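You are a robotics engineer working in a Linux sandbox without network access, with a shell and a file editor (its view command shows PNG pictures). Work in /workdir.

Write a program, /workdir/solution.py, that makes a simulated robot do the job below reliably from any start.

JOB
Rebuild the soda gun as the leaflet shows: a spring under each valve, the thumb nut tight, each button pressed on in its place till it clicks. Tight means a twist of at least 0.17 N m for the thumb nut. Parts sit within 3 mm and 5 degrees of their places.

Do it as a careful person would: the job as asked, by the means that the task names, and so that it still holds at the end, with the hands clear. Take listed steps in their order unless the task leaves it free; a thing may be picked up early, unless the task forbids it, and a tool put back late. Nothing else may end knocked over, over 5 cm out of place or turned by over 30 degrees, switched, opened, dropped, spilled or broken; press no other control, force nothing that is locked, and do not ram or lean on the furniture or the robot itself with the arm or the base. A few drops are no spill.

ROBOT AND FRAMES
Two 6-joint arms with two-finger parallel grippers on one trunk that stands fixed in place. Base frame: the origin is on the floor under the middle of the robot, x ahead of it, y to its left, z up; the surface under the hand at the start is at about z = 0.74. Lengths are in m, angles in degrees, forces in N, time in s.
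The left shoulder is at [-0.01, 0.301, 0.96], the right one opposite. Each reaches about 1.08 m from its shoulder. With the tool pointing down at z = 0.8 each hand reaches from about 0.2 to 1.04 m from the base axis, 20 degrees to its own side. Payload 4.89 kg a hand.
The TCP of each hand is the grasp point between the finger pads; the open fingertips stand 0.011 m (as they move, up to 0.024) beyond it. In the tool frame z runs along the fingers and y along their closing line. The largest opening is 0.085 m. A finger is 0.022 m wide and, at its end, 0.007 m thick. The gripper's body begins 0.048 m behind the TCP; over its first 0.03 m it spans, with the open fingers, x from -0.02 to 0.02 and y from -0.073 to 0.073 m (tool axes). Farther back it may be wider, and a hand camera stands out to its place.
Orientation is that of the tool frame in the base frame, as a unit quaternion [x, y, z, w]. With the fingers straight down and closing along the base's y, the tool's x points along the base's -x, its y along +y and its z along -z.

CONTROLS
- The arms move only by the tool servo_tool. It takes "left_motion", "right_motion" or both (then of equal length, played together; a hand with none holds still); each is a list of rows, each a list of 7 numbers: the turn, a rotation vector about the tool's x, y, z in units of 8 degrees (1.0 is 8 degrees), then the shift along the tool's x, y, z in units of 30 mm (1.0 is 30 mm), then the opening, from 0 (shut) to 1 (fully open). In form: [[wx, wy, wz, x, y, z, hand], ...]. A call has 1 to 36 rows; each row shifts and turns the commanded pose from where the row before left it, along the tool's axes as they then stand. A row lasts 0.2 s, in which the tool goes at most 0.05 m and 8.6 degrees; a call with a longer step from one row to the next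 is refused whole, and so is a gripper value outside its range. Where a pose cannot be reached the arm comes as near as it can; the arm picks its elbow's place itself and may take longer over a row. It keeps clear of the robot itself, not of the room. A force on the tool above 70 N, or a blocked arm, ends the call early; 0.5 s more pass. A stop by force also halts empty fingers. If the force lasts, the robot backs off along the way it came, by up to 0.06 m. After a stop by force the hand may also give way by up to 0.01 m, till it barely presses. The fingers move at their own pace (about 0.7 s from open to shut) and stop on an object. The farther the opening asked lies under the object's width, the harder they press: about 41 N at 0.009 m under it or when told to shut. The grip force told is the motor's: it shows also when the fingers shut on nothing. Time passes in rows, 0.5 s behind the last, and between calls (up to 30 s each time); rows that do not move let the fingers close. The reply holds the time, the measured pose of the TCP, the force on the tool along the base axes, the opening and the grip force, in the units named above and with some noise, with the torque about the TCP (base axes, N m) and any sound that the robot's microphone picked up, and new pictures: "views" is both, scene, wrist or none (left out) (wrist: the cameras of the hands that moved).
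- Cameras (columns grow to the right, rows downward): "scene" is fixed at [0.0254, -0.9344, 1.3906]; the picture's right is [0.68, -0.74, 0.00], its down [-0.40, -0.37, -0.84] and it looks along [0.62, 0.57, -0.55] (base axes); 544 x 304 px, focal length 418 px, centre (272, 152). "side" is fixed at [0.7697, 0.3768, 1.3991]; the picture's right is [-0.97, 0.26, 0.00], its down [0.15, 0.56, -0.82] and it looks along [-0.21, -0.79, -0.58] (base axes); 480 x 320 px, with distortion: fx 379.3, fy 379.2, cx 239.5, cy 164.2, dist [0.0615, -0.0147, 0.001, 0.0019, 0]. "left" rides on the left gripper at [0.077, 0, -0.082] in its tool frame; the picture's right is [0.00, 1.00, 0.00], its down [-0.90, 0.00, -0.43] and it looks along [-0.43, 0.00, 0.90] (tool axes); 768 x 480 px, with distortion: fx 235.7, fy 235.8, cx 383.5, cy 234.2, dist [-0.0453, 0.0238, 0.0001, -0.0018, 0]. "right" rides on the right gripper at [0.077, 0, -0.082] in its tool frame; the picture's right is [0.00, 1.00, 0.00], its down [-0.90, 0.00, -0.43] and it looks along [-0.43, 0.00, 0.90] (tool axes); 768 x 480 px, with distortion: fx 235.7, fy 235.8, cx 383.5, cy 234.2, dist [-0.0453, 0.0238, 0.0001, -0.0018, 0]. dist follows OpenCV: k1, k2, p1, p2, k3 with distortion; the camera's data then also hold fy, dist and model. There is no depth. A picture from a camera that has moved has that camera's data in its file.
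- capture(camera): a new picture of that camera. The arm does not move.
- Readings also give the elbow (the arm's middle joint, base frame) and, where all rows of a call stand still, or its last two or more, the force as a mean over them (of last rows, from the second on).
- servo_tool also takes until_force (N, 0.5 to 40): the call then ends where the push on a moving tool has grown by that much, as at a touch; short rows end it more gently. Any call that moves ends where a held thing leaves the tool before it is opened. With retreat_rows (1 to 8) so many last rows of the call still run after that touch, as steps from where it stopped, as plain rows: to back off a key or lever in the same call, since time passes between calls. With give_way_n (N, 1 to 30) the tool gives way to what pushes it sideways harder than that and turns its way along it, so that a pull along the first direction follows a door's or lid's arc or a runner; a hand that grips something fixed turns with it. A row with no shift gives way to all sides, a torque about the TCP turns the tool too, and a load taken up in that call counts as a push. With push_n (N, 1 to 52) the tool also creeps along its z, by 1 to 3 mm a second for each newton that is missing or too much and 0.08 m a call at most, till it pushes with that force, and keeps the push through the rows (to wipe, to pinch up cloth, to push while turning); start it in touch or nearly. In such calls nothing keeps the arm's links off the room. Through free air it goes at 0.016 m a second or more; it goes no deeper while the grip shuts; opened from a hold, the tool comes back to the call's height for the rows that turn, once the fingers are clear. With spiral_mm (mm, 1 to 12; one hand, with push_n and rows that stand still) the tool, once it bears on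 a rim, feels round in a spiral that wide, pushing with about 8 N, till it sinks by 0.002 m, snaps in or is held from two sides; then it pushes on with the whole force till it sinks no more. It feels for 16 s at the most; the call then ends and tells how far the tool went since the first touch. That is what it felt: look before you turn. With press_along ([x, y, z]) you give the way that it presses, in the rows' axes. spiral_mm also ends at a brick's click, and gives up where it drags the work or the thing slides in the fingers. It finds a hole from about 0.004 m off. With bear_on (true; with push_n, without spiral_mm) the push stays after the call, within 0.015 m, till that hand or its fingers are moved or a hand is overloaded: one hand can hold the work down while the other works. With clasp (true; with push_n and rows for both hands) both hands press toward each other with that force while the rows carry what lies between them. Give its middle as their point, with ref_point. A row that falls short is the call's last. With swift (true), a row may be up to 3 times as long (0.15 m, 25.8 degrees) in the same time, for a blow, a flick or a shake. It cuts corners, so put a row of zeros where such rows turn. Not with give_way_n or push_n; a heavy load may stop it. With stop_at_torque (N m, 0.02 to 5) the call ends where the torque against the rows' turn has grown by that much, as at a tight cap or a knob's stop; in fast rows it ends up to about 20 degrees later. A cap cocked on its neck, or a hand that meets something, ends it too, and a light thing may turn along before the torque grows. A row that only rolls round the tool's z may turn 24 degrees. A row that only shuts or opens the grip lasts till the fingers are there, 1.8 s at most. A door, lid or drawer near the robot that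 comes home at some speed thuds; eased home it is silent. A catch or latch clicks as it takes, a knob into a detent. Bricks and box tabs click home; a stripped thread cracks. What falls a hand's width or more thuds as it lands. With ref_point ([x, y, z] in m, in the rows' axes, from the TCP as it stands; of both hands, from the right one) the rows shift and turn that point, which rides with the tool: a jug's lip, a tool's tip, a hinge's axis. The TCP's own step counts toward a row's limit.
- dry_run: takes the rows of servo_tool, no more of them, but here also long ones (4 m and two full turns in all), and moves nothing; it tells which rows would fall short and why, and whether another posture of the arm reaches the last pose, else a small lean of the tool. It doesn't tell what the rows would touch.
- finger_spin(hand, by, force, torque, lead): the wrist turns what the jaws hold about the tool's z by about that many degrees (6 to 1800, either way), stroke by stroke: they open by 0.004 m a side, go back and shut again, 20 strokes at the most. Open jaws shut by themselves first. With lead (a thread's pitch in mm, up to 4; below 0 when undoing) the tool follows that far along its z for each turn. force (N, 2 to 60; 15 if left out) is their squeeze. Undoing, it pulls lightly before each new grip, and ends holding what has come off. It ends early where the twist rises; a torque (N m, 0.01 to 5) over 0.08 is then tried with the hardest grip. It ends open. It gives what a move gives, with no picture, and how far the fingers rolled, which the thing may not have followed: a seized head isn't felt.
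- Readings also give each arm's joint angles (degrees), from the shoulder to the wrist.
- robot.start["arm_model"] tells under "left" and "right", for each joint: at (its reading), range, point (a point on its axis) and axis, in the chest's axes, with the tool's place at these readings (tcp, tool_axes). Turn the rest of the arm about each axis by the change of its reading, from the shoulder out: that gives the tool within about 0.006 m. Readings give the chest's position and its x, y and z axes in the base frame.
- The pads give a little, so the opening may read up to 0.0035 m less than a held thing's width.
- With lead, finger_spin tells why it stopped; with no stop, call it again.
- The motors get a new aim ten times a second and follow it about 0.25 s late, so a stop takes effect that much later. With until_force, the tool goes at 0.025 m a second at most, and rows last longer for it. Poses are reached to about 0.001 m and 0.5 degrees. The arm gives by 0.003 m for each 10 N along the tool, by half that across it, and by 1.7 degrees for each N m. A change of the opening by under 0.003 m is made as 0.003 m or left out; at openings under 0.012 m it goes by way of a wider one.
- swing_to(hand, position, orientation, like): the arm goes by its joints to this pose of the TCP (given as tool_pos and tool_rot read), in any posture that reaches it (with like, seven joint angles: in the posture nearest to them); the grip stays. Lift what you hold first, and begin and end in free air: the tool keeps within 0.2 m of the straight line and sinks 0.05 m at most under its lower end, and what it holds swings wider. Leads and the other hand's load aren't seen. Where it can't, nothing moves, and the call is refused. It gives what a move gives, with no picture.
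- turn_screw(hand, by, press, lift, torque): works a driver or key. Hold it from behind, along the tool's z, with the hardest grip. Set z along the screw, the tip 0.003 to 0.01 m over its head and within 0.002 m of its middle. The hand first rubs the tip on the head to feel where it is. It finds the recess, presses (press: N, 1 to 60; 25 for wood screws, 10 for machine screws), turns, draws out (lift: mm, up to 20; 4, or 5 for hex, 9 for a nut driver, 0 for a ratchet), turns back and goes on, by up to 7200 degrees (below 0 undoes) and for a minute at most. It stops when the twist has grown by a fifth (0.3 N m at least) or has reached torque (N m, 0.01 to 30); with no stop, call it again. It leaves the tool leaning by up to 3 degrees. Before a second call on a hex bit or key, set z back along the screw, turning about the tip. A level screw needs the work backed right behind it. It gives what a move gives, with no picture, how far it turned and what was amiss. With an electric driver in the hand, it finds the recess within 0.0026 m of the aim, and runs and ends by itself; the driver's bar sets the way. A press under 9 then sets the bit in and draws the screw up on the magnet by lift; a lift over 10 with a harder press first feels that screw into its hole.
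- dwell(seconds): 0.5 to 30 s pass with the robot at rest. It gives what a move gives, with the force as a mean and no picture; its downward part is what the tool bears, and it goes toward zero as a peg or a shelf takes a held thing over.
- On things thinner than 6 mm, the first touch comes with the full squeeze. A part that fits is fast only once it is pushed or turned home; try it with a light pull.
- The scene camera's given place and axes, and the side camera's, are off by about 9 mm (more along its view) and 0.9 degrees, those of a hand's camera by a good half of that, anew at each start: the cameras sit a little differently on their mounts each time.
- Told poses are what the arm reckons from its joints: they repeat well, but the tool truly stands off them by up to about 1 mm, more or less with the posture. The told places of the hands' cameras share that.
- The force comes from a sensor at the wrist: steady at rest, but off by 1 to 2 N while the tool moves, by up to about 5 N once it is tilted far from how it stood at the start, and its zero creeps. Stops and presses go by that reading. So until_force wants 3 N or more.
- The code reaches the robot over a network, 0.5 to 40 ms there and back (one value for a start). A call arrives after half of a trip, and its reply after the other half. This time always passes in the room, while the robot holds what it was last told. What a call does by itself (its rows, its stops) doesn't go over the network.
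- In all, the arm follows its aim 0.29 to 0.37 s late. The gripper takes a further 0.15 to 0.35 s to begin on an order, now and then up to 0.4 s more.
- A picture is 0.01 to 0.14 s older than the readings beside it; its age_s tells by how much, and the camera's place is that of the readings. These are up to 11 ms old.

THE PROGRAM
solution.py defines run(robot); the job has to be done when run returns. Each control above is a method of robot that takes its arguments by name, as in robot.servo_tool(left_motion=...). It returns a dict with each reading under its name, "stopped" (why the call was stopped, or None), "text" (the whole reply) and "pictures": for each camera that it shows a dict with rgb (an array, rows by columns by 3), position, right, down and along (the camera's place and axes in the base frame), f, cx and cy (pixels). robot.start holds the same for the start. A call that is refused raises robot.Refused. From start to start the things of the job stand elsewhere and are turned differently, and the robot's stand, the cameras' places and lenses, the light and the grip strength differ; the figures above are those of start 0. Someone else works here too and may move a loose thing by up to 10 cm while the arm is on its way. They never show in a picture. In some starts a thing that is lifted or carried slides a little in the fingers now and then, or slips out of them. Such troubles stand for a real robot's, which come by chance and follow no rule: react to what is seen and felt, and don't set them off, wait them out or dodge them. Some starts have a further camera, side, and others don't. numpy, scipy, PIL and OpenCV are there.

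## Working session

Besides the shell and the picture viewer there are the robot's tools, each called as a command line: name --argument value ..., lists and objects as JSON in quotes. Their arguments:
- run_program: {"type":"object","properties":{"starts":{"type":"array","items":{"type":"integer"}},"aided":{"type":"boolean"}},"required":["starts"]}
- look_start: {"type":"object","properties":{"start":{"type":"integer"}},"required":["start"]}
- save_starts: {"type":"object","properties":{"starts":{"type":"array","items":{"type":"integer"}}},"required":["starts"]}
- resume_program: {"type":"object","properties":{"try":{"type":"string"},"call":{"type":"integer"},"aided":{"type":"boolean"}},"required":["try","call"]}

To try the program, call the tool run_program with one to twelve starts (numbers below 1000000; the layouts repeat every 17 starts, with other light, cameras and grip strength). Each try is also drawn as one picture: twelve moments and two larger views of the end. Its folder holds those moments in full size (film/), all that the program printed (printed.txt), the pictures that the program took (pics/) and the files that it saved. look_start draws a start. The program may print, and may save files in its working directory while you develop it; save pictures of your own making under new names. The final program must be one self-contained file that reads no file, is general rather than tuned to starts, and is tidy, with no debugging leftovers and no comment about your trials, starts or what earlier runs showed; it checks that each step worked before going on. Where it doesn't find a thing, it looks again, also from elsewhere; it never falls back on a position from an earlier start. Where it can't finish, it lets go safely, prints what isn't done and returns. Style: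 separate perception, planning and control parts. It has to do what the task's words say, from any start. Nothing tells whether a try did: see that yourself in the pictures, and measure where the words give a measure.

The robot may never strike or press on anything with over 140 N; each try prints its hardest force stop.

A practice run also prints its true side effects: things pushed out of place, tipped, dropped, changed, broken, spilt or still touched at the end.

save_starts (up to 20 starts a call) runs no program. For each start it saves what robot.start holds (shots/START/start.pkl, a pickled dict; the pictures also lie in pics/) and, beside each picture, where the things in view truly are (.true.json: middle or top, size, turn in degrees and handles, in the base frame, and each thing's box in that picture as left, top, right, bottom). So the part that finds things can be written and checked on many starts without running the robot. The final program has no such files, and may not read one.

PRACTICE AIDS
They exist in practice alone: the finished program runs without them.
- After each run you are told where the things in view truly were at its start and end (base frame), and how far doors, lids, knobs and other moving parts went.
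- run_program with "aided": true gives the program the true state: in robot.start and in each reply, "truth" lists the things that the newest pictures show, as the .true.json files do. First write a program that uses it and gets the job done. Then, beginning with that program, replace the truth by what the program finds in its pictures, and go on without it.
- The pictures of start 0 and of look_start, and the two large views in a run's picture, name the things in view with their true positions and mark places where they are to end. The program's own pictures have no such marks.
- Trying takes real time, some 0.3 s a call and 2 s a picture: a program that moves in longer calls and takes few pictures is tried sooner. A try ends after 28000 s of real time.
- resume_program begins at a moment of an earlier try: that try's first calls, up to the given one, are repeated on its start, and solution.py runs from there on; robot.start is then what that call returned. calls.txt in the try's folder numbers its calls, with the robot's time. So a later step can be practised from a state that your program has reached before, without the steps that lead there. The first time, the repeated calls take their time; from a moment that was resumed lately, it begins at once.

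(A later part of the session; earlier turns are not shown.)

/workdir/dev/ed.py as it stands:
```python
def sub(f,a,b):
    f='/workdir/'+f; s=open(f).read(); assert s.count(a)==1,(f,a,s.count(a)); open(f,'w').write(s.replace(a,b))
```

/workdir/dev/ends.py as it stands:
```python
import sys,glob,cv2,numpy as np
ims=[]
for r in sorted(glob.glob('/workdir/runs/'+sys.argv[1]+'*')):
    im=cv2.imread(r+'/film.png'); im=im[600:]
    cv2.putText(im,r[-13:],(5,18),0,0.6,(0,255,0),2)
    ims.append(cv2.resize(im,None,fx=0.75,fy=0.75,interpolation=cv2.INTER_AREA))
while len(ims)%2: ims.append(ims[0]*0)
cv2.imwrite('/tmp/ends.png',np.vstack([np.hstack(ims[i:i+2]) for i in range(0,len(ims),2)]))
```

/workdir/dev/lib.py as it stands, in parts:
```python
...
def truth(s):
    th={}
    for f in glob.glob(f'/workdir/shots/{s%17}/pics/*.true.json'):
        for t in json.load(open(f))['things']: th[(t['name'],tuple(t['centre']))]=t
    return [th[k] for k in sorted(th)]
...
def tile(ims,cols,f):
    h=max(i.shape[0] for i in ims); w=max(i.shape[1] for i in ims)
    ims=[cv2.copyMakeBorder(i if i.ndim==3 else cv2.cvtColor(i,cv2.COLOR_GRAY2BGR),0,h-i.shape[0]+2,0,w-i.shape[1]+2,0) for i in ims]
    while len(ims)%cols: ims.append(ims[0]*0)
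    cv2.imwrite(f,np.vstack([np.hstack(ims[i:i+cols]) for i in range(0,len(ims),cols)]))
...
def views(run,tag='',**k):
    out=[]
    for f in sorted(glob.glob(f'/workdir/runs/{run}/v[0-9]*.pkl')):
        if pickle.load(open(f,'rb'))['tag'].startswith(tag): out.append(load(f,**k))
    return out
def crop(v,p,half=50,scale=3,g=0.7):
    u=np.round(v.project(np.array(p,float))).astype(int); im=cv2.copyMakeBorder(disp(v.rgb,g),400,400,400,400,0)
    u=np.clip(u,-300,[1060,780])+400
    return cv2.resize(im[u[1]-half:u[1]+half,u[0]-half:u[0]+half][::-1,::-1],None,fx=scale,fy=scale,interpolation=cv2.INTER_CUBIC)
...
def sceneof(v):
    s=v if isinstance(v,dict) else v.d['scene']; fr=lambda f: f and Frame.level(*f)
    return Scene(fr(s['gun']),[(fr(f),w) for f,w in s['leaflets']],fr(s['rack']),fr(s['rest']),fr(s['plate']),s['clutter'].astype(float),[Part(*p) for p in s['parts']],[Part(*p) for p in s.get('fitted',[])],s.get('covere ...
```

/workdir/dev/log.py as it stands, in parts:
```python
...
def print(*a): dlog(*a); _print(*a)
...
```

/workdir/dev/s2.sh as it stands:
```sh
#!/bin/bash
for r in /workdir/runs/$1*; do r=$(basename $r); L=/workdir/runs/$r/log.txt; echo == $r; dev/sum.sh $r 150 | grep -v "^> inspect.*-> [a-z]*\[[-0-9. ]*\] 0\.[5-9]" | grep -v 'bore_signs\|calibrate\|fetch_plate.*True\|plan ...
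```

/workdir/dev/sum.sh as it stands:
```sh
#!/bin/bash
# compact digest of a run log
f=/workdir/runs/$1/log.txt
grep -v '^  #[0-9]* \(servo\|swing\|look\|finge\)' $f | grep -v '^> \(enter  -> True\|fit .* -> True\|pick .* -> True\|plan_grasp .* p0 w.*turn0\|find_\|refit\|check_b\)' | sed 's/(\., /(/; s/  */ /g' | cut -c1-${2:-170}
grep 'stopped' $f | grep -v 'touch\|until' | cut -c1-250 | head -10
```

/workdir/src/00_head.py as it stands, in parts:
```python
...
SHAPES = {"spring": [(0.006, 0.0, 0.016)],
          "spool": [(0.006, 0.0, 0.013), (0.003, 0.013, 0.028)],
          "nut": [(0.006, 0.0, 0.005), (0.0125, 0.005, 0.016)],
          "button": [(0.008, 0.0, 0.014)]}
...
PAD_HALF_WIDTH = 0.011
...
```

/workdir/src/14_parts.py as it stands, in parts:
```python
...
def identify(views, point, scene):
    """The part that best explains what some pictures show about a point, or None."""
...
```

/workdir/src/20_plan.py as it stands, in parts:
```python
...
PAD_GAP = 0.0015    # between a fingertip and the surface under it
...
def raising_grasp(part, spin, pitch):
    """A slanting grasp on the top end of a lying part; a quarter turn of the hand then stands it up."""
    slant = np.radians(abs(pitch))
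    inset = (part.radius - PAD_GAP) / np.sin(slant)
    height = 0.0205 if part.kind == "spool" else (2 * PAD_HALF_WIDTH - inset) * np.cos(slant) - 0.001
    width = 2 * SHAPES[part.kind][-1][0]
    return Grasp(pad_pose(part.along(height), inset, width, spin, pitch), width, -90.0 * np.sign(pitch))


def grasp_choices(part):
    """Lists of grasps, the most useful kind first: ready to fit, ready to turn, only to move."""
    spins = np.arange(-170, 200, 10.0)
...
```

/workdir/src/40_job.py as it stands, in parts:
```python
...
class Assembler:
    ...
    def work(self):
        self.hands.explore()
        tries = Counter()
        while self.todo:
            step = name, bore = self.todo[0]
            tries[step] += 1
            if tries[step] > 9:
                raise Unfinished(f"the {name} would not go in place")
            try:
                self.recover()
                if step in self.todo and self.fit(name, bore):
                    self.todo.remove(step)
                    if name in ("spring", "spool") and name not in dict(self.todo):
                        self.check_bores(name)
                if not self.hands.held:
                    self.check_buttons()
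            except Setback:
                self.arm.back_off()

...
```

```bash
cd /workdir; cat > /tmp/e.py <<'E'
exec(open('/workdir/dev/ed.py').read())
sub('src/20_plan.py','''    """A slanting grasp on the top end of a lying part; a quarter turn of the hand then stands it up."""
    slant = np.radians(abs(pitch))
    inset = (part.radius - PAD_GAP) / np.sin(slant)
    height = 0.0205 if part.kind == "spool" else (2 * PAD_HALF_WIDTH - inset) * np.cos(slant) - 0.001
    width = 2 * SHAPES[part.kind][-1][0]
''','''    """A slanting grasp on the top end of a lying part; a quarter turn of the hand then stands it up.

    A spool is taken by its body where the pads then pass its foot by little, and else by its stem.
    """
    slant = np.radians(abs(pitch))
    inset = (part.radius - PAD_GAP) / np.sin(slant)
    height, width = (2 * PAD_HALF_WIDTH - inset) * np.cos(slant) - 0.001, 2 * part.radius
    if part.kind == "spool":
        height, width = (0.007, width) if abs(pitch) > 45 else (0.0205, 2 * SHAPES["spool"][-1][0])
''')
sub('src/40_job.py','if tries[step] > 9:','if tries[step] > 12:')
E
python3 /tmp/e.py; for s in 5102 5103 5108 5113; do dev/s2.sh 028_start$s 30; done | cut -c1-260; python3 dev/ends.py 028
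```

```text
== 028_start5102
> survey (.) -> None 36.5s
> plan_grasp -> Grasp([ 0.9292 -0.0656 0.7706] s-50 p-20 w0.012 turn0) 0.2s
> put_away (.) -> None 0.2s
> enter -> False 0.8s
> fit (green, 4) -> False 4.3s
> put_away (.) -> None 0.2s
END calls 389 clock 1019 real 2475 cpu 98
1.01,0.39 0.43,0.30 0.76,0.13 0.76,0.15 0.44,0.15 0.76,0.08 0.83,2.70 0.55,2.23 0.80,1.45 0.75,2.06 0.73,1.72 0.84,1.51 
touch 0.0218 0.0211 0.0210 0.0211 0.0196 0.0196 0.0212 0.0210
259:snap 276:snap 293:snap 367:snap 384:snap nut 0.28'finger960 0.28'finger900 0.28'stoppe320
== 028_start5103
> survey (.) -> None 37.7s
> spot_on_gun -> None 3.3s
> search_gun (spool) -> None 4.2s
> survey (.) -> None 19.9s
> inspect (spool[ 0.6034 -0.3393 0.746 ] axis[ 0.07 -1. 0. ] 0.76) -> spool[ 0.6031 -0.3397 0.746 ] axis[ 0.07 -1. 0. ] 0.68 6.5s
> put_away (.) -> None 0.2s
> inspect (spool[ 0.6103 -0.5688 0.746 ] axis[ 0.17 -0.98 0. ] 0.68) -> spool[ 0.6113 -0.5697 0.746 ] axis[ 0.17 -0.98 0. ] 0.66 5.9s
> plan_grasp -> Grasp([ 0.615 -0.591 0.7654] s-80 p50 w0.006 turn-90) 0.0s
> put_away (.) -> None 0.2s
END calls 418 clock 1014 real 2425 cpu 128
  #125 servo4  t265.8 p[0.6018, -0.3175, 0.8203] F[0.5, 0.0, 0.0] w0.0000 f21 {'stopped': 'stopped in row 4 (right hand): the held thing left the tool; the commanded pose is now the measured one'}
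1.77,0.33 0.26,0.27 0.25,0.21 1.26,0.20 0.98,0.15 0.31,0.08 0.84,2.48 0.65,0.33 0.24,0.18 1.13,0.16 1.07,0.13 0.40,0.11 0.81,2.37 0.65,2.17 0.76,1.56 0.71,1.91 0.77,1.69 0.88,1.55 
touch 0.0220 0.0215 0.0215 0.0215 0.0215 0.0216 0.0216
319:snap 336:snap 353:snap 370:snap 396:snap 413:snap nut EXC pick Setback the held thing has left the fingers EXC fit Setback the held thing has left the fingers 0.28'finger970 0.28'finger890 0.28'stoppe321
== 028_start5108
> survey (.) -> None 40.3s
> inspect (yellow[0.5889 0.1645 0.747 ] 0.73) -> None 8.5s
END calls 330 clock 878 real 2169 cpu 100
1.11,0.37 0.66,0.33 0.65,0.21 0.81,0.23 0.93,0.20 0.93,0.13 0.84,2.67 0.81,2.45 0.95,1.56 0.83,2.13 0.75,1.79 0.85,1.47 
touch 0.0230 0.0224 0.0223 0.0222 0.0226 0.0222 0.0223
220:snap 249:snap 260:snap 277:snap 308:snap 325:snap nut 0.28'finger960 0.28'finger900 0.28'stoppe314
== 028_start5113
> survey (.) -> None 36.6s
> inspect (spring[ 0.8579 -0.5221 0.753 ] 0.59) -> None 5.1s
> survey (.) -> None 17.9s
> inspect (spring[ 0.9252 -0.522 0.751 ] axis[ 1. -0.05 0. ] 0.61) -> spring[ 0.9306 -0.52 0.751 ] axis[ 0.99 -0.1 0. ] 0.48 5.6s
> survey (.) -> None 19.3s
> inspect (spring[ 0.6936 -0.538 0.746 ] axis[0.28 0.96 0. ] 0.62) -> spring[ 0.6934 -0.5385 0.746 ] axis[0.17 0.98 0. ] 0.49 4.8s
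> plan_grasp -> Grasp([ 0.6906 -0.5548 0.7654] s-100 p50 w0.012 turn-90) 0.0s
> put_away (.) -> None 0.2s
> plan_grasp -> Grasp([ 0.9709 -0.2546 0.7719] s-120 p10 w0.016 turn0) 0.1s
> put_away (.) -> None 0.9s
END calls 465 clock 1121 real 2533 cpu 165
  #48 servo15  t101.0 p[0.6802, -0.584, 0.8647] F[-0.6, 0.3, 0.5] w0.0000 f35 {'stopped': 'stopped in row 4 (right hand): the held thing left the tool; the commanded pose is now the measured one'}
  #159 servo4  t331.1 p[0.9363, -0.5207, 0.7953] F[-0.3, 0.4, 0.4] w0.0000 f35 {'stopped': 'stopped in row 3 (right hand): the held thing left the tool; the commanded pose is now the measured one'}
1.59,0.33 0.58,0.39 0.59,0.26 0.83,0.24 0.48,0.14 0.37,0.14 0.81,2.69 0.59,2.48 0.72,1.74 0.72,1.95 0.60,1.76 0.73,1.65 
touch 0.0221 0.0217 0.0216 0.0216 0.0214 0.0214 0.0215
346:snap 363:snap 401:snap 418:snap 443:snap 460:snap nut EXC enter Setback the held thing has left the fingers EXC fit Setback the held thing has left the fingers EXC pick Setback the held thing has left the fingers EXC fit Setback the held thing has left the
```

View /tmp/ends.png

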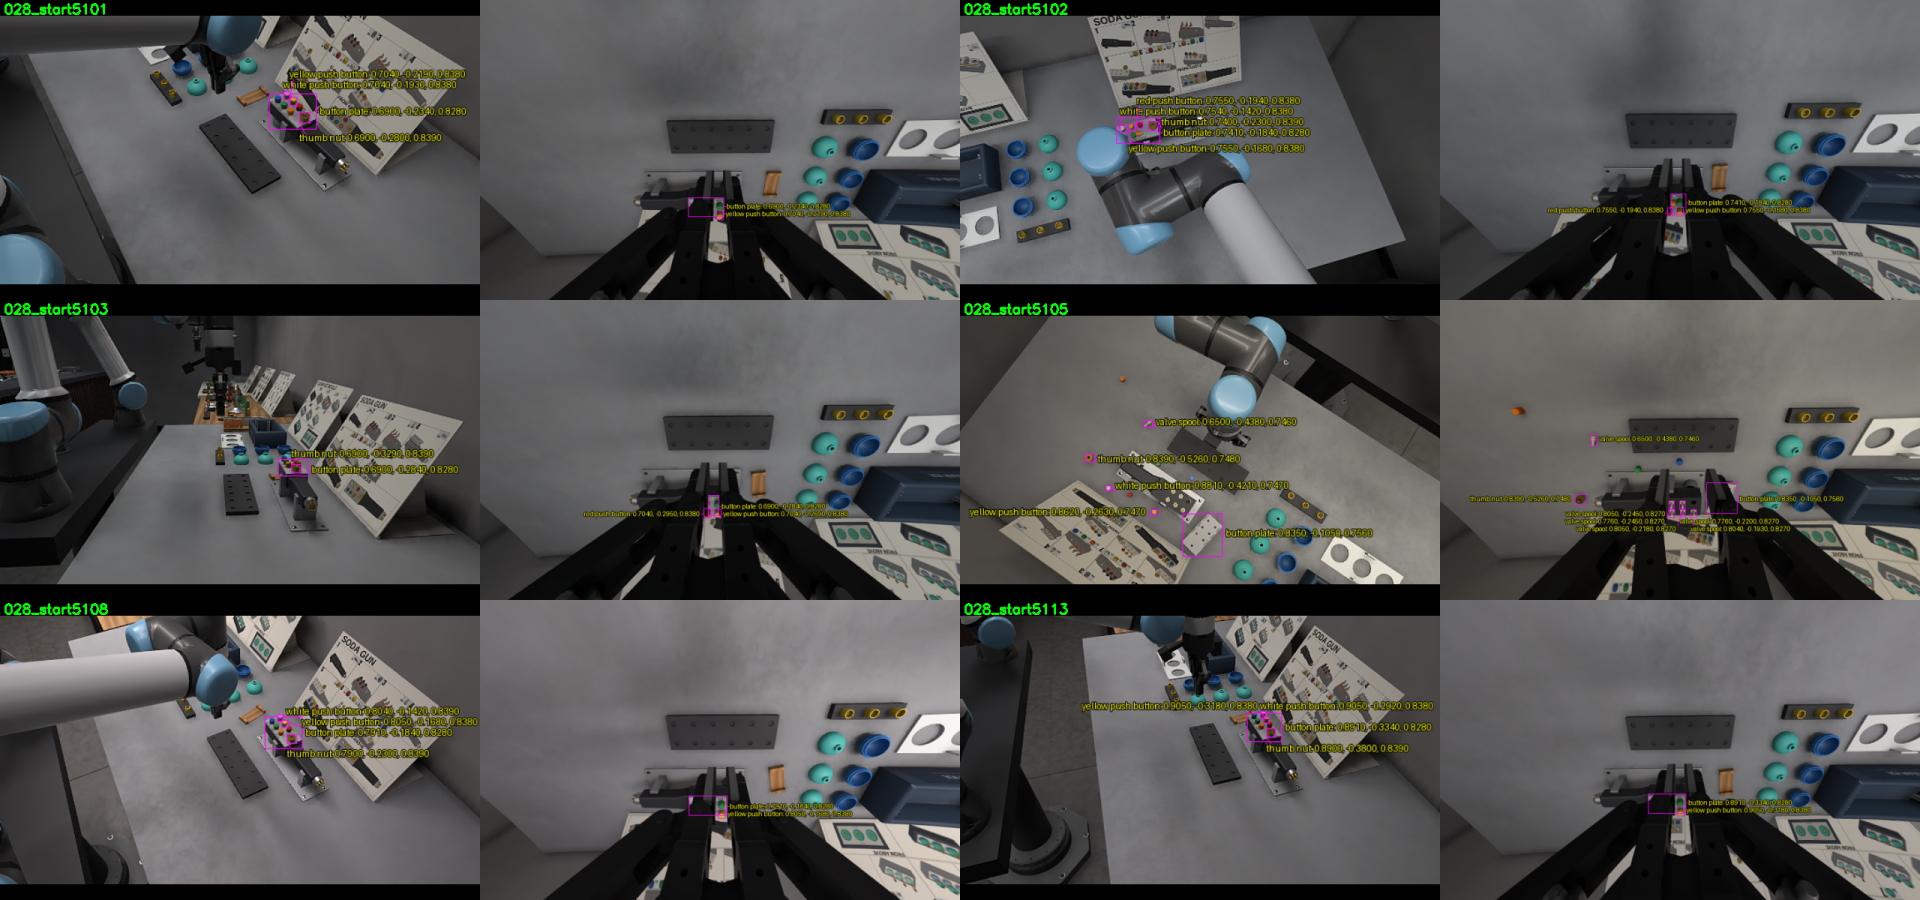

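```bash
cd /workdir; sed -n '/#296 /,$p' runs/028_start5102/log.txt | cut -c1-260 | head -120
```

```text
  #296 swing  t810.6 p[0.8355, -0.2904, 0.8002] F[-0.2, -0.5, -0.2] w0.0281 f0 
  #297 look inspect orange 0.8356 -0.2135 0.7470
> inspect (., orange[ 0.8356 -0.2135  0.747 ] 0.86) -> orange[ 0.8362 -0.2141  0.747 ] 0.83 1.2s
> plan_grasp  -> Grasp([ 0.8362 -0.2141  0.772 ] s-40 p0 w0.016 turn0) 0.4s
  #298 servo9  t814.4 p[0.8361, -0.2141, 0.812] F[-0.1, -0.3, 0.3] w0.0281 f0 
  #299 servo8 {'until_force': 4.0} t816.6 p[0.8366, -0.2142, 0.7725] F[0.1, -0.2, 0.6] w0.0281 f0 
  #300 servo1  t818.0 p[0.8365, -0.2142, 0.7724] F[-0.2, -0.1, 0.8] w0.0157 f26 
  #301 servo4  t819.4 p[0.8361, -0.2141, 0.812] F[0.2, -0.3, -0.3] w0.0157 f27 
> pick (., orange[ 0.8362 -0.2141  0.747 ] 0.83) -> True 0.6s
  #302 servo16  t823.9 p[0.7265, -0.1936, 0.891] F[0.4, -0.2, 0.7] w0.0160 f26 
  #303 servo12 {'until_force': 4.0} t826.3 p[0.7273, -0.1933, 0.8722] F[-0.6, -0.1, 1.5] w0.0160 f27 {'stopped': "stopped in row 9 (right hand): the force on the tool changed by as much as was asked; the commanded pose now lies on the row's line, as far along 
  #304 servo3 {'push_n': 4, 'spiral_mm': 4} t843.5 p[0.7235, -0.1875, 0.8674] F[0.9, 0.0, 4.5] w0.0160 f27 {'the right tool went since the first touch': [-0.0039, 0.0057, -0.0044]}
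> enter  -> True 0.8s
  #305 servo2  t845.5 p[0.7234, -0.1875, 0.8658] F[-0.1, -0.3, 0.3] w0.0203 f0 
  #306 servo3  t846.8 p[0.7235, -0.1875, 0.8984] F[0.0, -0.2, -0.4] w0.0203 f0 
  #307 servo3  t848.0 p[0.7262, -0.1936, 0.8921] F[-0.3, -0.5, 0.5] w0.0000 f22 
  #308 swing  t848.8 p[0.7264, -0.193, 0.894] F[-0.2, -0.2, 0.0] w0.0000 f22 
  #309 servo1  t849.6 p[0.7264, -0.1928, 0.8941] F[0.0, -0.2, 0.4] w0.0000 f22 
  #310 servo11 {'until_force': 4.0} t852.3 p[0.7266, -0.1933, 0.8684] F[-0.1, 0.0, 1.5] w0.0000 f18 {'stopped': "stopped in row 11 (right hand): the force on the tool changed by as much as was asked; the commanded pose now lies on the row's line, as far along 
> touch  -> 0.0196 0.0s
  #311 servo19 {'until_force': 20.0} t855.7 p[0.7277, -0.193, 0.8681] F[1.1, -0.4, 3.3] w0.0000 f18 {'stopped': "stopped in row 14 (right hand): the force on the tool changed by as much as was asked; the commanded pose now lies on the row's line, as far along 
  #312 servo4  t857.1 p[0.7272, -0.1935, 0.8986] F[-0.4, -0.5, -0.2] w0.0000 f22 
> press_button  -> True 0.1s
  #313 servo3  t858.3 p[0.7259, -0.1931, 0.8927] F[-0.1, 0.2, 0.5] w0.0000 f22 
  #314 swing  t859.1 p[0.7266, -0.1936, 0.8936] F[-0.4, -0.4, -0.3] w0.0000 f21 
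  #315 servo1  t860.0 p[0.7265, -0.1934, 0.8937] F[0.0, -0.1, -0.2] w0.0000 f22 
  #316 servo11 {'until_force': 4.0} t862.7 p[0.7271, -0.1932, 0.8684] F[-0.2, -0.3, 1.3] w0.0000 f21 {'stopped': "stopped in row 11 (right hand): the force on the tool changed by as much as was asked; the commanded pose now lies on the row's line, as far along
> touch  -> 0.0196 0.0s
  #317 servo19 {'until_force': 33.0} t867.3 p[0.7281, -0.1927, 0.8682] F[-0.2, -0.3, 4.7] w0.0000 f17 {'stopped': "stopped in row 19 (right hand): the force on the tool changed by as much as was asked; the commanded pose now lies on the row's line, as far alon
  #318 servo4  t868.7 p[0.7263, -0.1929, 0.8986] F[-0.4, -0.1, -0.4] w0.0000 f22 
> press_button  -> True 0.1s
> fit (., orange, 3) -> True 2.7s
  #319 servo17  t872.9 p[0.7456, -0.6526, 0.8009] F[0.3, -0.3, 0.5] w0.0281 f0 
  #320 swing  t873.7 p[0.7485, -0.6512, 0.8003] F[-0.1, 0.1, 0.3] w0.0281 f0 
  #321 look inspect green 0.7482 -0.5746 0.7470
  #322 servo15  t877.9 p[0.7235, -0.5767, 0.8375] F[0.3, -1.7, 0.2] w0.0281 f0 
  #323 look inspect green 0.7482 -0.5746 0.7470
  #324 servo14  t881.4 p[0.7483, -0.601, 0.8375] F[1.0, -0.6, -2.3] w0.0281 f0 
  #325 look inspect green 0.7482 -0.5746 0.7470
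  #326 servo14  t885.0 p[0.7728, -0.5766, 0.8374] F[-0.7, 1.2, -0.2] w0.0281 f0 
  #327 look inspect green 0.7482 -0.5746 0.7470
  #328 servo14  t888.6 p[0.7479, -0.5517, 0.8371] F[-1.7, 0.7, 2.3] w0.0281 f0 
  #329 look inspect green 0.7482 -0.5746 0.7470
> inspect (., green[ 0.7482 -0.5746  0.747 ] 0.83) -> green[ 0.7485 -0.5763  0.747 ] 0.71 3.4s
> plan_grasp  -> Grasp([ 0.7485 -0.5763  0.772 ] s-90 p0 w0.016 turn0) 0.0s
  #330 servo26  t896.8 p[0.7487, -0.5762, 0.8117] F[0.1, 0.1, 0.4] w0.0281 f0 
  #331 servo8 {'until_force': 4.0} t899.0 p[0.7486, -0.5759, 0.7716] F[-0.4, -0.2, 0.5] w0.0281 f0 
  #332 servo1  t900.2 p[0.7486, -0.5759, 0.7719] F[-0.3, -0.1, 0.5] w0.0160 f27 
  #333 servo4  t901.6 p[0.7485, -0.576, 0.8123] F[0.3, -0.1, -0.4] w0.0160 f27 
> pick (., green[ 0.7485 -0.5763  0.747 ] 0.71) -> True 0.1s
  #334 servo20  t906.9 p[0.7255, -0.1667, 0.8905] F[-0.1, -0.6, 0.5] w0.0160 f27 
  #335 servo12 {'until_force': 4.0} t908.8 p[0.7261, -0.1663, 0.8765] F[0.0, 0.1, 1.7] w0.0160 f27 {'stopped': "stopped in row 7 (right hand): the force on the tool changed by as much as was asked; the commanded pose now lies on the row's line, as far along as
  #336 servo3 {'push_n': 4, 'spiral_mm': 4} t914.3 p[0.726, -0.1656, 0.8697] F[0.2, -1.0, 0.7] w0.0160 f27 {'stopped': 'stopped in row 3 (right hand): it sank and bears again, or is held from two sides; the commanded pose is now the measured one', 'the right t
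> enter  -> False 0.8s
> fit (., green, 4) -> False 4.3s
  #337 servo4  t915.7 p[0.7261, -0.1655, 0.9004] F[0.3, -0.7, -0.4] w0.0160 f27 
  #338 servo12  t918.9 p[0.6003, -0.3865, 0.8015] F[-0.1, -0.1, 0.3] w0.0160 f27 
  #339 swing  t919.6 p[0.5998, -0.3874, 0.8014] F[0.1, -0.2, 0.2] w0.0160 f26 
  #340 servo9 {'until_force': 4.0} t922.2 p[0.6008, -0.3874, 0.7718] F[0.0, -0.4, 0.5] w0.0160 f27 {'stopped': "stopped in row 9 (right hand): the force on the tool changed by as much as was asked; the commanded pose now lies on the row's line, as far along as
  #341 servo2  t923.6 p[0.6008, -0.3874, 0.7719] F[0.2, -0.5, -0.1] w0.0275 f0 
  #342 servo4  t925.0 p[0.6003, -0.3875, 0.8119] F[0.3, -0.1, -0.3] w0.0275 f0 
> put_away (.) -> None 0.2s
  #343 servo4  t926.5 p[0.6002, -0.4649, 0.8002] F[0.3, 0.3, 0.3] w0.0275 f0 
  #344 swing  t927.3 p[0.6002, -0.4645, 0.8003] F[-0.1, 0.4, 0.1] w0.0275 f0 
  #345 look inspect green 0.6006 -0.3874 0.7470
  #346 servo12  t930.8 p[0.5794, -0.4002, 0.8376] F[1.0, -1.6, -0.9] w0.0275 f0 
  #347 look inspect green 0.6006 -0.3874 0.7470
  #348 servo10  t933.6 p[0.6004, -0.4128, 0.8371] F[0.8, -0.3, -2.2] w0.0275 f0 
  #349 look inspect green 0.6006 -0.3874 0.7470
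  #350 servo14  t937.2 p[0.625, -0.3879, 0.8377] F[-0.7, 1.9, -0.3] w0.0275 f0 
  #351 look inspect green 0.6006 -0.3874 0.7470
  #352 servo14  t940.8 p[0.6004, -0.3634, 0.8368] F[-1.4, 0.6, 1.8] w0.0275 f0 
  #353 look inspect green 0.6006 -0.3874 0.7470
> inspect (., green[ 0.6006 -0.3874  0.747 ] 0.71) -> green[ 0.6007 -0.3877  0.747 ] 0.73 3.1s
> plan_grasp  -> Grasp([ 0.6007 -0.3877  0.772 ] s-90 p0 w0.016 turn0) 0.0s
  #354 servo26  t948.8 p[0.6004, -0.3874, 0.8123] F[0.2, -0.1, 0.0] w0.0275 f0 
  #355 servo8 {'until_force': 4.0} t951.0 p[0.6008, -0.3876, 0.772] F[0.1, -0.3, 0.0] w0.0275 f0 
  #356 servo1  t952.2 p[0.6009, -0.3876, 0.7721] F[0.0, -0.4, 0.2] w0.0160 f27 
  #357 servo4  t953.6 p[0.6002, -0.3874, 0.8125] F[0.3, 0.0, -0.4] w0.0160 f26 
> pick (., green[ 0.6007 -0.3877  0.747 ] 0.73) -> True 0.1s
  #358 servo16  t958.0 p[0.7259, -0.1667, 0.8905] F[0.3, -0.1, 0.3] w0.0160 f27 
  #359 servo12 {'until_force': 4.0} t959.7 p[0.7265, -0.1666, 0.8772] F[0.3, 0.0, 0.6] w0.0160 f27 {'stopped': "stopped in row 6 (right hand): the force on the tool changed by as much as was asked; the commanded pose now lies on the row's line, as far along as
  #360 servo3 {'push_n': 4, 'spiral_mm': 4} t967.1 p[0.7281, -0.1662, 0.8642] F[-2.1, -1.4, 1.4] w0.0160 f26 {'stopped': 'stopped in row 3 (right hand): it sank and bears again, or is held from two sides; the commanded pose is now the measured one', 'the right
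> enter  -> True 0.6s
  #361 servo2  t968.7 p[0.7291, -0.1665, 0.8644] F[0.1, -0.3, 0.4] w0.0209 f0 
  #362 servo3  t969.9 p[0.7285, -0.1664, 0.8993] F[0.1, -0.2, -0.2] w0.0209 f0 
  #363 servo3  t971.2 p[0.727, -0.167, 0.8938] F[0.3, -0.2, 0.5] w0.0000 f22 
  #364 swing  t972.0 p[0.727, -0.167, 0.8939] F[0.4, 0.1, 0.5] w0.0000 f22 
  #365 servo1  t972.8 p[0.727, -0.167, 0.8938] F[0.4, 0.0, 0.4] w0.0000 f21 
  #366 servo11 {'until_force': 4.0} t975.3 p[0.7268, -0.1673, 0.87] F[0.1, 0.2, 1.7] w0.0000 f22 {'stopped': "stopped in row 10 (right hand): the force on the tool changed by as much as was asked; the commanded pose now lies on the row's line, as far along as 
> touch  -> 0.0212 0.0s
  #367 servo19 {'until_force': 20.0} t978.8 p[0.7275, -0.1669, 0.8695] F[0.4, -0.1, 2.7] w0.0000 f22 {'stopped': "stopped in row 15 (right hand): the force on the tool changed by as much as was asked; the commanded pose now lies on the row's line, as far along
  #368 servo4  t980.2 p[0.7265, -0.1674, 0.8987] F[0.4, -0.2, 0.0] w0.0000 f22 
> press_button  -> True 0.1s
> fit (., green, 4) -> True 4.0s
  #369 servo15  t984.2 p[0.8148, -0.505, 0.7983] F[0.0, -0.3, 0.4] w0.0281 f0 
  #370 swing  t985.0 p[0.8181, -0.5034, 0.8008] F[-0.2, -0.4, -0.3] w0.0281 f0 
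  #371 look inspect blue 0.8176 -0.4269 0.7470
> inspect (., blue[ 0.8176 -0.4269  0.747 ] 0.88) -> blue[ 0.8183 -0.4273  0.747 ] 0.78 1.1s
> plan_grasp  -> Grasp([ 0.8183 -0.4273  0.772 ] s-90 p0 w0.016 turn0) 0.0s
  #372 servo4  t987.2 p[0.8182, -0.4274, 0.8124] F[0.5, 0.1, -0.1] w0.0281 f0 
  #373 servo8 {'until_force': 4.0} t989.5 p[0.8182, -0.4269, 0.7722] F[0.0, -0.2, 0.5] w0.0281 f0 
  #374 servo1  t990.9 p[0.8182, -0.4269, 0.7723] F[0.1, -0.3, 1.1] w0.0160 f27 
  #375 servo4  t992.3 p[0.8178, -0.4268, 0.812] F[0.2, -0.2, 0.2] w0.0160 f27 
> pick (., blue[ 0.8183 -0.4273  0.747 ] 0.78) -> True 0.1s
  #376 servo17  t997.2 p[0.7261, -0.141, 0.8913] F[0.2, -0.4, 0.3] w0.0160 f26 
  #377 servo12 {'until_force': 4.0} t1000.4 p[0.7265, -0.1416, 0.8649] F[0.2, 0.3, 1.4] w0.0160 f27 {'stopped': "stopped in row 12 (right hand): the force on the tool changed by as much as was asked; the commanded pose now lies on the row's line, as far along 
> enter  -> True 1.0s
  #378 servo2  t1002.0 p[0.7266, -0.1416, 0.8649] F[0.3, 0.2, 0.6] w0.0209 f0 
  #379 servo3  t1003.2 p[0.7265, -0.1416, 0.8993] F[0.6, -0.5, -0.2] w0.0212 f0 
  #380 servo3  t1004.4 p[0.7267, -0.1414, 0.8935] F[0.6, -0.2, 0.1] w0.0000 f21 
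  #381 swing  t1005.2 p[0.7267, -0.1414, 0.8935] F[0.3, -0.3, 0.1] w0.0000 f21 
  #382 servo1  t1006.0 p[0.7267, -0.1414, 0.8935] F[0.1, -0.2, 0.4] w0.0000 f21 
  #383 servo11 {'until_force': 4.0} t1008.5 p[0.7271, -0.1415, 0.8698] F[0.3, 0.0, 1.2] w0.0000 f17 {'stopped': "stopped in row 10 (right hand): the force on the tool changed by as much as was asked; the commanded pose now lies on the row's line, as far along 
> touch  -> 0.0210 0.0s
  #384 servo19 {'until_force': 20.0} t1011.6 p[0.7264, -0.1411, 0.8698] F[-0.5, 0.2, 3.9] w0.0000 f16 {'stopped': "stopped in row 13 (right hand): the force on the tool changed by as much as was asked; the commanded pose now lies on the row's line, as far alon
  #385 servo4  t1013.0 p[0.727, -0.1416, 0.8991] F[0.3, -0.3, 0.3] w0.0000 f22 
> press_button  -> True 0.1s
> fit (., blue, 5) -> True 2.3s
  #386 servo1  t1014.2 p[0.7267, -0.1415, 0.8991] F[-0.2, 0.0, 0.3] w0.0079 f0 
```

```bash
cd /workdir; cat > dev/y2.py <<'E'
exec(open('/workdir/dev/lib.py').read())
for t in truth(5102):
    if 'button' in t['name']: print(t['name'],t['centre'])
vs=views('028_start5102','inspect')
for v in vs[-14:]: print(v.name[-9:],v.tag)
v=[v for v in vs if 'orange' in v.tag][0]
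ims=[crop(v,[0.8362,-0.2141,0.747],60,4)]
g=sceneof(v).gun; print(g.p,g.yaw)
for k in (7,8,9,10,11):
    im=cv2.imread(sorted(glob.glob('/workdir/runs/028_start5102/film/*.png'))[k]); print(im.shape)
tile(ims,1,'/tmp/a.png')
E
python3 dev/y2.py; ls runs/028_start5102/film runs/028_start5102/pics | tail -30
```

```text
button plate [0.729, -0.057, 0.756]
red push button [0.402, -0.337, 0.747]
white push button [0.568, -0.419, 0.747]
yellow push button [0.585, -0.501, 0.747]
v0263.pkl inspect yellow 0.5855 -0.4988 0.7470
v0280.pkl inspect white 0.5684 -0.4174 0.7470
v0297.pkl inspect orange 0.8356 -0.2135 0.7470
v0321.pkl inspect green 0.7482 -0.5746 0.7470
v0323.pkl inspect green 0.7482 -0.5746 0.7470
v0325.pkl inspect green 0.7482 -0.5746 0.7470
v0327.pkl inspect green 0.7482 -0.5746 0.7470
v0329.pkl inspect green 0.7482 -0.5746 0.7470
v0345.pkl inspect green 0.6006 -0.3874 0.7470
v0347.pkl inspect green 0.6006 -0.3874 0.7470
v0349.pkl inspect green 0.6006 -0.3874 0.7470
v0351.pkl inspect green 0.6006 -0.3874 0.7470
v0353.pkl inspect green 0.6006 -0.3874 0.7470
v0371.pkl inspect blue 0.8176 -0.4269 0.7470
[ 0.7406 -0.1674  0.825 ] -89.93140958803833
(400, 640, 3)
(400, 640, 3)
(400, 640, 3)
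(400, 640, 3)
(400, 640, 3)
286_right.json
286_right.png
304_right.json
304_right.png
322_right.json
322_right.png
339_right.json
339_right.png
365_right.json
365_right.png
367_right.json
367_right.png
369_right.json
369_right.png
371_right.json
371_right.png
373_right.json
373_right.png
390_right.json
390_right.png
392_right.json
392_right.png
394_right.json
394_right.png
396_right.json
396_right.png
398_right.json
398_right.png
417_right.json
417_right.png
```

View /workdir/runs/028_start5102/film.png

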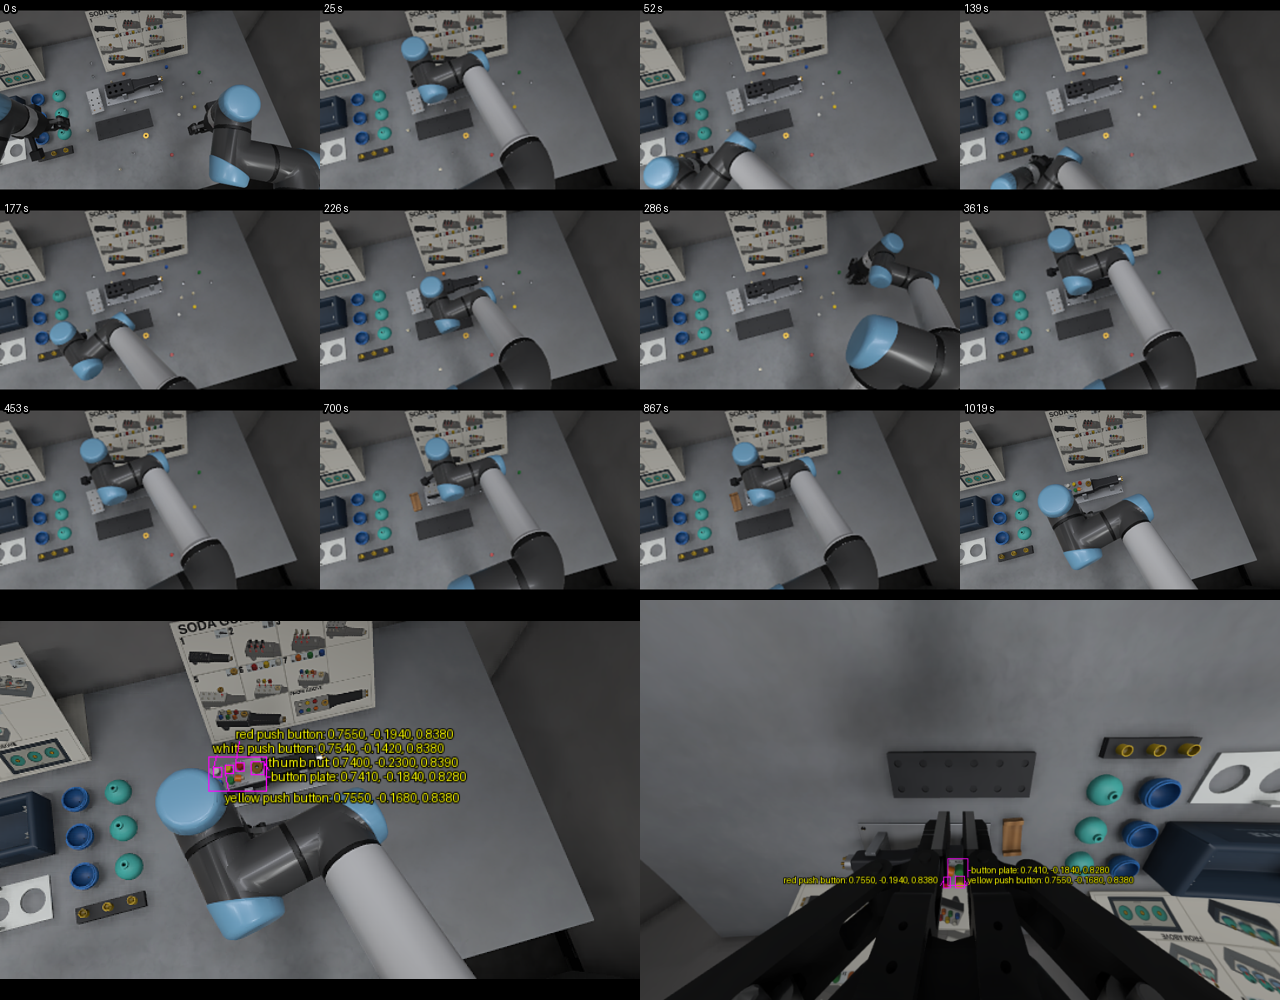

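```bash
cd /workdir; cat >> dev/y2.py <<'E'
im=cv2.imread('/workdir/runs/028_start5102/film.png')
a=cv2.resize(im[835:905,915:995],None,fx=7,fy=7,interpolation=cv2.INTER_CUBIC)
b=cv2.resize(im[745:815,195:285],None,fx=7,fy=7,interpolation=cv2.INTER_CUBIC)
f=sorted(glob.glob('/workdir/runs/028_start5102/film/*.png'))[-1]
c=cv2.resize(cv2.imread(f)[145:215,195:285],None,fx=7,fy=7,interpolation=cv2.INTER_CUBIC)
tile(ims+[a,c],3,'/tmp/a.png')
for v in vs[-14:-11]:
    p=np.array([float(x) for x in v.tag.split()[2:]]); r=identify([v],p,sceneof(v)); print(v.tag,r.centre,r.score)
E
python3 dev/y2.py | tail -3; sed -n 110,274p src/14_parts.py
```

```text
inspect yellow 0.5855 -0.4988 0.7470 [ 0.5856 -0.5     0.747 ] 0.8279111981391907
inspect white 0.5684 -0.4174 0.7470 [ 0.5684 -0.4182  0.747 ] 0.7343859076499939
inspect orange 0.8356 -0.2135 0.7470 [ 0.8362 -0.214   0.747 ] 0.8313649296760559
    return ndi.map_coordinates(score, [pixels[..., 1], pixels[..., 0]], order=3, mode="nearest")


def slide_part(views, part, reach):
    """The part shifted on its level to where it best explains the pictures."""
    shifts = level_grid(np.zeros(3), reach, reach / 12)
    weights = np.array([np.linalg.norm(part.centre - view.camera.p) ** -3 for view in views])
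    score = sum(weight * match_part(view, part, shifts) for view, weight in zip(views, weights / weights.sum()))
    peak = np.unravel_index(score.argmax(), score.shape)
    return replace(part, centre=part.centre + shifts[peak], score=float(score[peak]))


def socket_darkness(views, button):
    """How much darker the middle of a button's foot is than the face round it, if any picture shows that."""
    facing = [unit(button.centre - view.camera.p) @ button.axis for view in views]
    if max(facing) < 0.3:
        return 0.18
    view = views[np.argmax(facing)]
    inner, outer = (np.median(view.sample(button.circle(radius, 0.0)[None]).clip(0)) for radius in (0.0015, 0.0063))
    return np.log((outer + 6) / (inner + 6))


def right_way_round(views, part):
    """The part as it is or end for end, whichever the pictures bear out."""
    if part.kind == "spring" or part.kind == "spool" and not part.lying:
        return part
    fits = [slide_part(views, replace(part, axis=sign * part.axis), 0.004) for sign in (1, -1)]
    return max(fits, key=partial(socket_darkness, views) if part.kind == "button" else lambda fit: fit.score)


def fit_standing(views, part, scene):
    for reach in (0.011, 0.004):
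        part = slide_part(views, part.resting(scene.level(part.centre, part.radius), UP), reach)
    return right_way_round(views, part)


def fit_lying(views, part, scene):
    level = scene.level(part.centre)
    span = 180 if part.kind in ("spring", "button") else 360
    lying = max((slide_part(views, part.resting(level, heading(yaw)), 0.012) for yaw in range(0, span, 20)),
                key=lambda fit: fit.score)
    yaw = bearing(lying.axis)
    lying = max((slide_part(views, replace(lying, axis=heading(yaw + turn)), 0.003) for turn in range(-12, 13, 3)),
                key=lambda fit: fit.score)
    return right_way_round(views, lying)


def roundness(view, height):
    """Per pixel: how much there are edges in all directions within a small part's width."""
    blur = 0.0045 * view.focal[0] / (view.camera.p[2] - height)
    xx, yy, xy = np.moveaxis(cv2.GaussianBlur(view.edges, (0, 0), blur), -1, 0)
    return xx + yy - np.sqrt((xx - yy) ** 2 + 2 * xy ** 2)


def names_by_colour(view, point):
    """The parts that have the colour seen about a point."""
    grid = level_grid(point, 0.009, 0.001)
    colours = view.sample(grid, view.rgb)[np.linalg.norm(grid - point, axis=-1) < 0.009].clip(1)
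    vividness = np.ptp(np.log(colours + 20), axis=1)
    colour = colours[vividness >= np.percentile(vividness, 80)].mean(axis=0)
    hue, saturation, _ = cv2.cvtColor(np.float32([[colour / 255]]), cv2.COLOR_RGB2HSV)[0, 0]
    warm = 17 < hue < 65
    if saturation > (0.33 if warm else 0.2):
        name = min(BUTTON_HUES, key=lambda name: abs(wrap(hue - BUTTON_HUES[name])))
        if abs(wrap(hue - BUTTON_HUES[name])) > 22:
            return []
        return [name, "nut"] if warm else [name]
    return ["spool", "white"] if warm and saturation > 0.135 else ["spring", "white"]


def wiriness(view, point):
    """How much more fine detail there is within a spring's width about a point than farther out."""
    scale = view.scale(point)
    blur, half = max(1.0, 0.0006 * scale), int(0.018 * scale) + 6
    patch = cv2.getRectSubPix(view.gray, (2 * half + 1,) * 2, view.project(point).tolist())
    detail = np.abs(ndi.gaussian_laplace(np.log(patch.clip(0) + 30), blur)) * blur ** 2
    radius = np.hypot(*np.mgrid[-half:half + 1, -half:half + 1]) / scale
    return np.percentile(detail[radius < 0.0063], 60) - np.median(detail[(radius > 0.012) & (radius < 0.018)])


def identify(views, point, scene):
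    """The part that best explains what some pictures show about a point, or None."""
    fits = [fit_standing(views, Part(name, point), scene) for name in names_by_colour(views[0], point)]
    best = max((fit.score for fit in fits), default=0.0)
    fits += [fit_lying(views, Part(fit.name, point), scene) for fit in fits
             if fit.score > max(0.3, best - 0.15) and best > 0.38]
    fits = [fit for fit in fits
            if fit.name != "spring" or np.median([wiriness(view, fit.centre) for view in views]) > 0.028]
    part = max(fits, key=lambda fit: fit.score - 0.04 * (fit.name == "white") - 0.015 * fit.lying, default=None)
    return part and slide_part(views, part, 0.0015)


def glints(view, point):
    """Whether something about a point is much brighter than its surroundings."""
    grid = level_grid(point, 0.016, 0.0005)
    gray, inside = view.sample(grid), np.linalg.norm(grid - point, axis=-1) < 0.008
    return np.percentile(gray[inside], 97) > 1.3 * np.median(gray[~inside]) + 5


def spot_parts(views, scene, grid):
    """The small parts on a level grid, on the bench or on the gun, and which of its points could be seen."""
    height = grid[0, 0, 2]
    on_gun = height > scene.gun.p[2]
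    solids = [] if on_gun else scene.solids()
    response, seen = fuse(views, grid, solids, lambda view: view.sample(grid, roundness(view, height)))
    peaks = (response == ndi.maximum_filter(response, 9)) & (response > 0.17)
    parts = []
    for point in grid[1:-1, 1:-1][peaks[1:-1, 1:-1]]:
        if scene.on_gun(point) != on_gun or scene.in_clutter(point) or not scene.near < point[0] < scene.far:
            continue
        near = sorted((view for view in views if view.visible(level_grid(point, 0.004, 0.004), solids).all()),
                      key=lambda view: np.linalg.norm(view.camera.p - point))[:3]
        if not near or (scene.level(point) > TABLE_Z and "spring" in names_by_colour(near[0], point)
                        and not glints(near[0], point)):
            continue
        part = identify(near, point, scene)
        if part and part.doubt < 1:
            parts.append(part)
    parts.sort(key=lambda part: part.doubt)
    return [part for k, part in enumerate(parts)
            if all(np.linalg.norm(part.centre - other.centre) > 0.011 for other in parts[:k])], seen


def spot_on_gun(views, scene, name):
    """The part of some name that is loose on top of the gun, or None."""
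    def fitted(part):
        gaps = np.linalg.norm((scene.gun.world(BORES) - part.centre)[:, :2], axis=1)
        return not part.lying and part.kind in ("spring", "spool") and gaps.min() < 0.005

    parts, _ = spot_parts(views, scene, level_grid(scene.gun.world([0.015, 0.0, 0.008]), 0.07, 0.002))
    parts = [identify(views, part.centre, scene) for part in parts if not fitted(part)]
    return min((part for part in parts if part and part.name == name and part.doubt < 1 and not fitted(part)),
               key=lambda part: part.doubt, default=None)


def find_clutter(views, scene, grid):
    """Points on top of the things that are too big for parts and are not known otherwise."""
    solids = scene.solids(0.008) + [scene.gun.world(box_corners(*GUN_FOOT) * 1.1)]
    if scene.rack:
        solids.append(scene.rack.world(box_corners(*RACK_BOX) * 1.15))
    edges, _ = fuse(views, grid, solids, lambda view: view.sample(grid, view.edges[..., 0] + view.edges[..., 1]))
    colour, _ = fuse(views, grid, solids, lambda view: view.sample(grid, np.hypot(*tones(view.rgb)[1:])))
    labels, _ = ndi.label((edges > 0.5) | (colour > 0.4))
    spans = [max(rows.stop - rows.start, columns.stop - columns.start) for rows, columns in ndi.find_objects(labels)]
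    bulky = ndi.binary_opening(colour > 0.4, np.ones((15, 15)))
    long_ones = np.isin(labels, 1 + np.flatnonzero(np.array(spans) > 55))
    heights = np.where(ndi.binary_dilation(bulky, iterations=4) & (labels > 0), 0.045,
                       np.where(long_ones, np.where(colour > 0.4, 0.035, 0.014), 0.0))
    points = np.dstack([grid[..., :2], TABLE_Z + heights])[::2, ::2]
    return points[heights[::2, ::2] > 0]


def bore_signs(view, gun, bore):
    """The brightness of thin bright lines in a bore, and that of its darker parts, as shares of the face round it."""
    grid = level_grid(np.zeros(3), 0.011, 0.0004)
    gray, radius = ndi.gaussian_filter(view.sample(gun.world(grid + bore)), 0.7), np.linalg.norm(grid, axis=-1)
    lines = ndi.white_tophat(gray, footprint=np.hypot(*np.mgrid[-4:5, -4:5]) < 4.3)
    inside, face = radius < BORE_RADIUS - 0.0007, np.median(gray[(radius > 0.008) & (radius < 0.011)])
    return np.percentile(lines[inside], 97) / face, np.percentile(gray[inside], 30) / face


def bore_holds(view, gun, bore, name):
    """Whether a picture from above shows a glinting spring, or a pale spool, in a bore."""
    lines, darker = bore_signs(view, gun, bore)
    return lines > 0.22 if name == "spring" else darker > 0.85
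```

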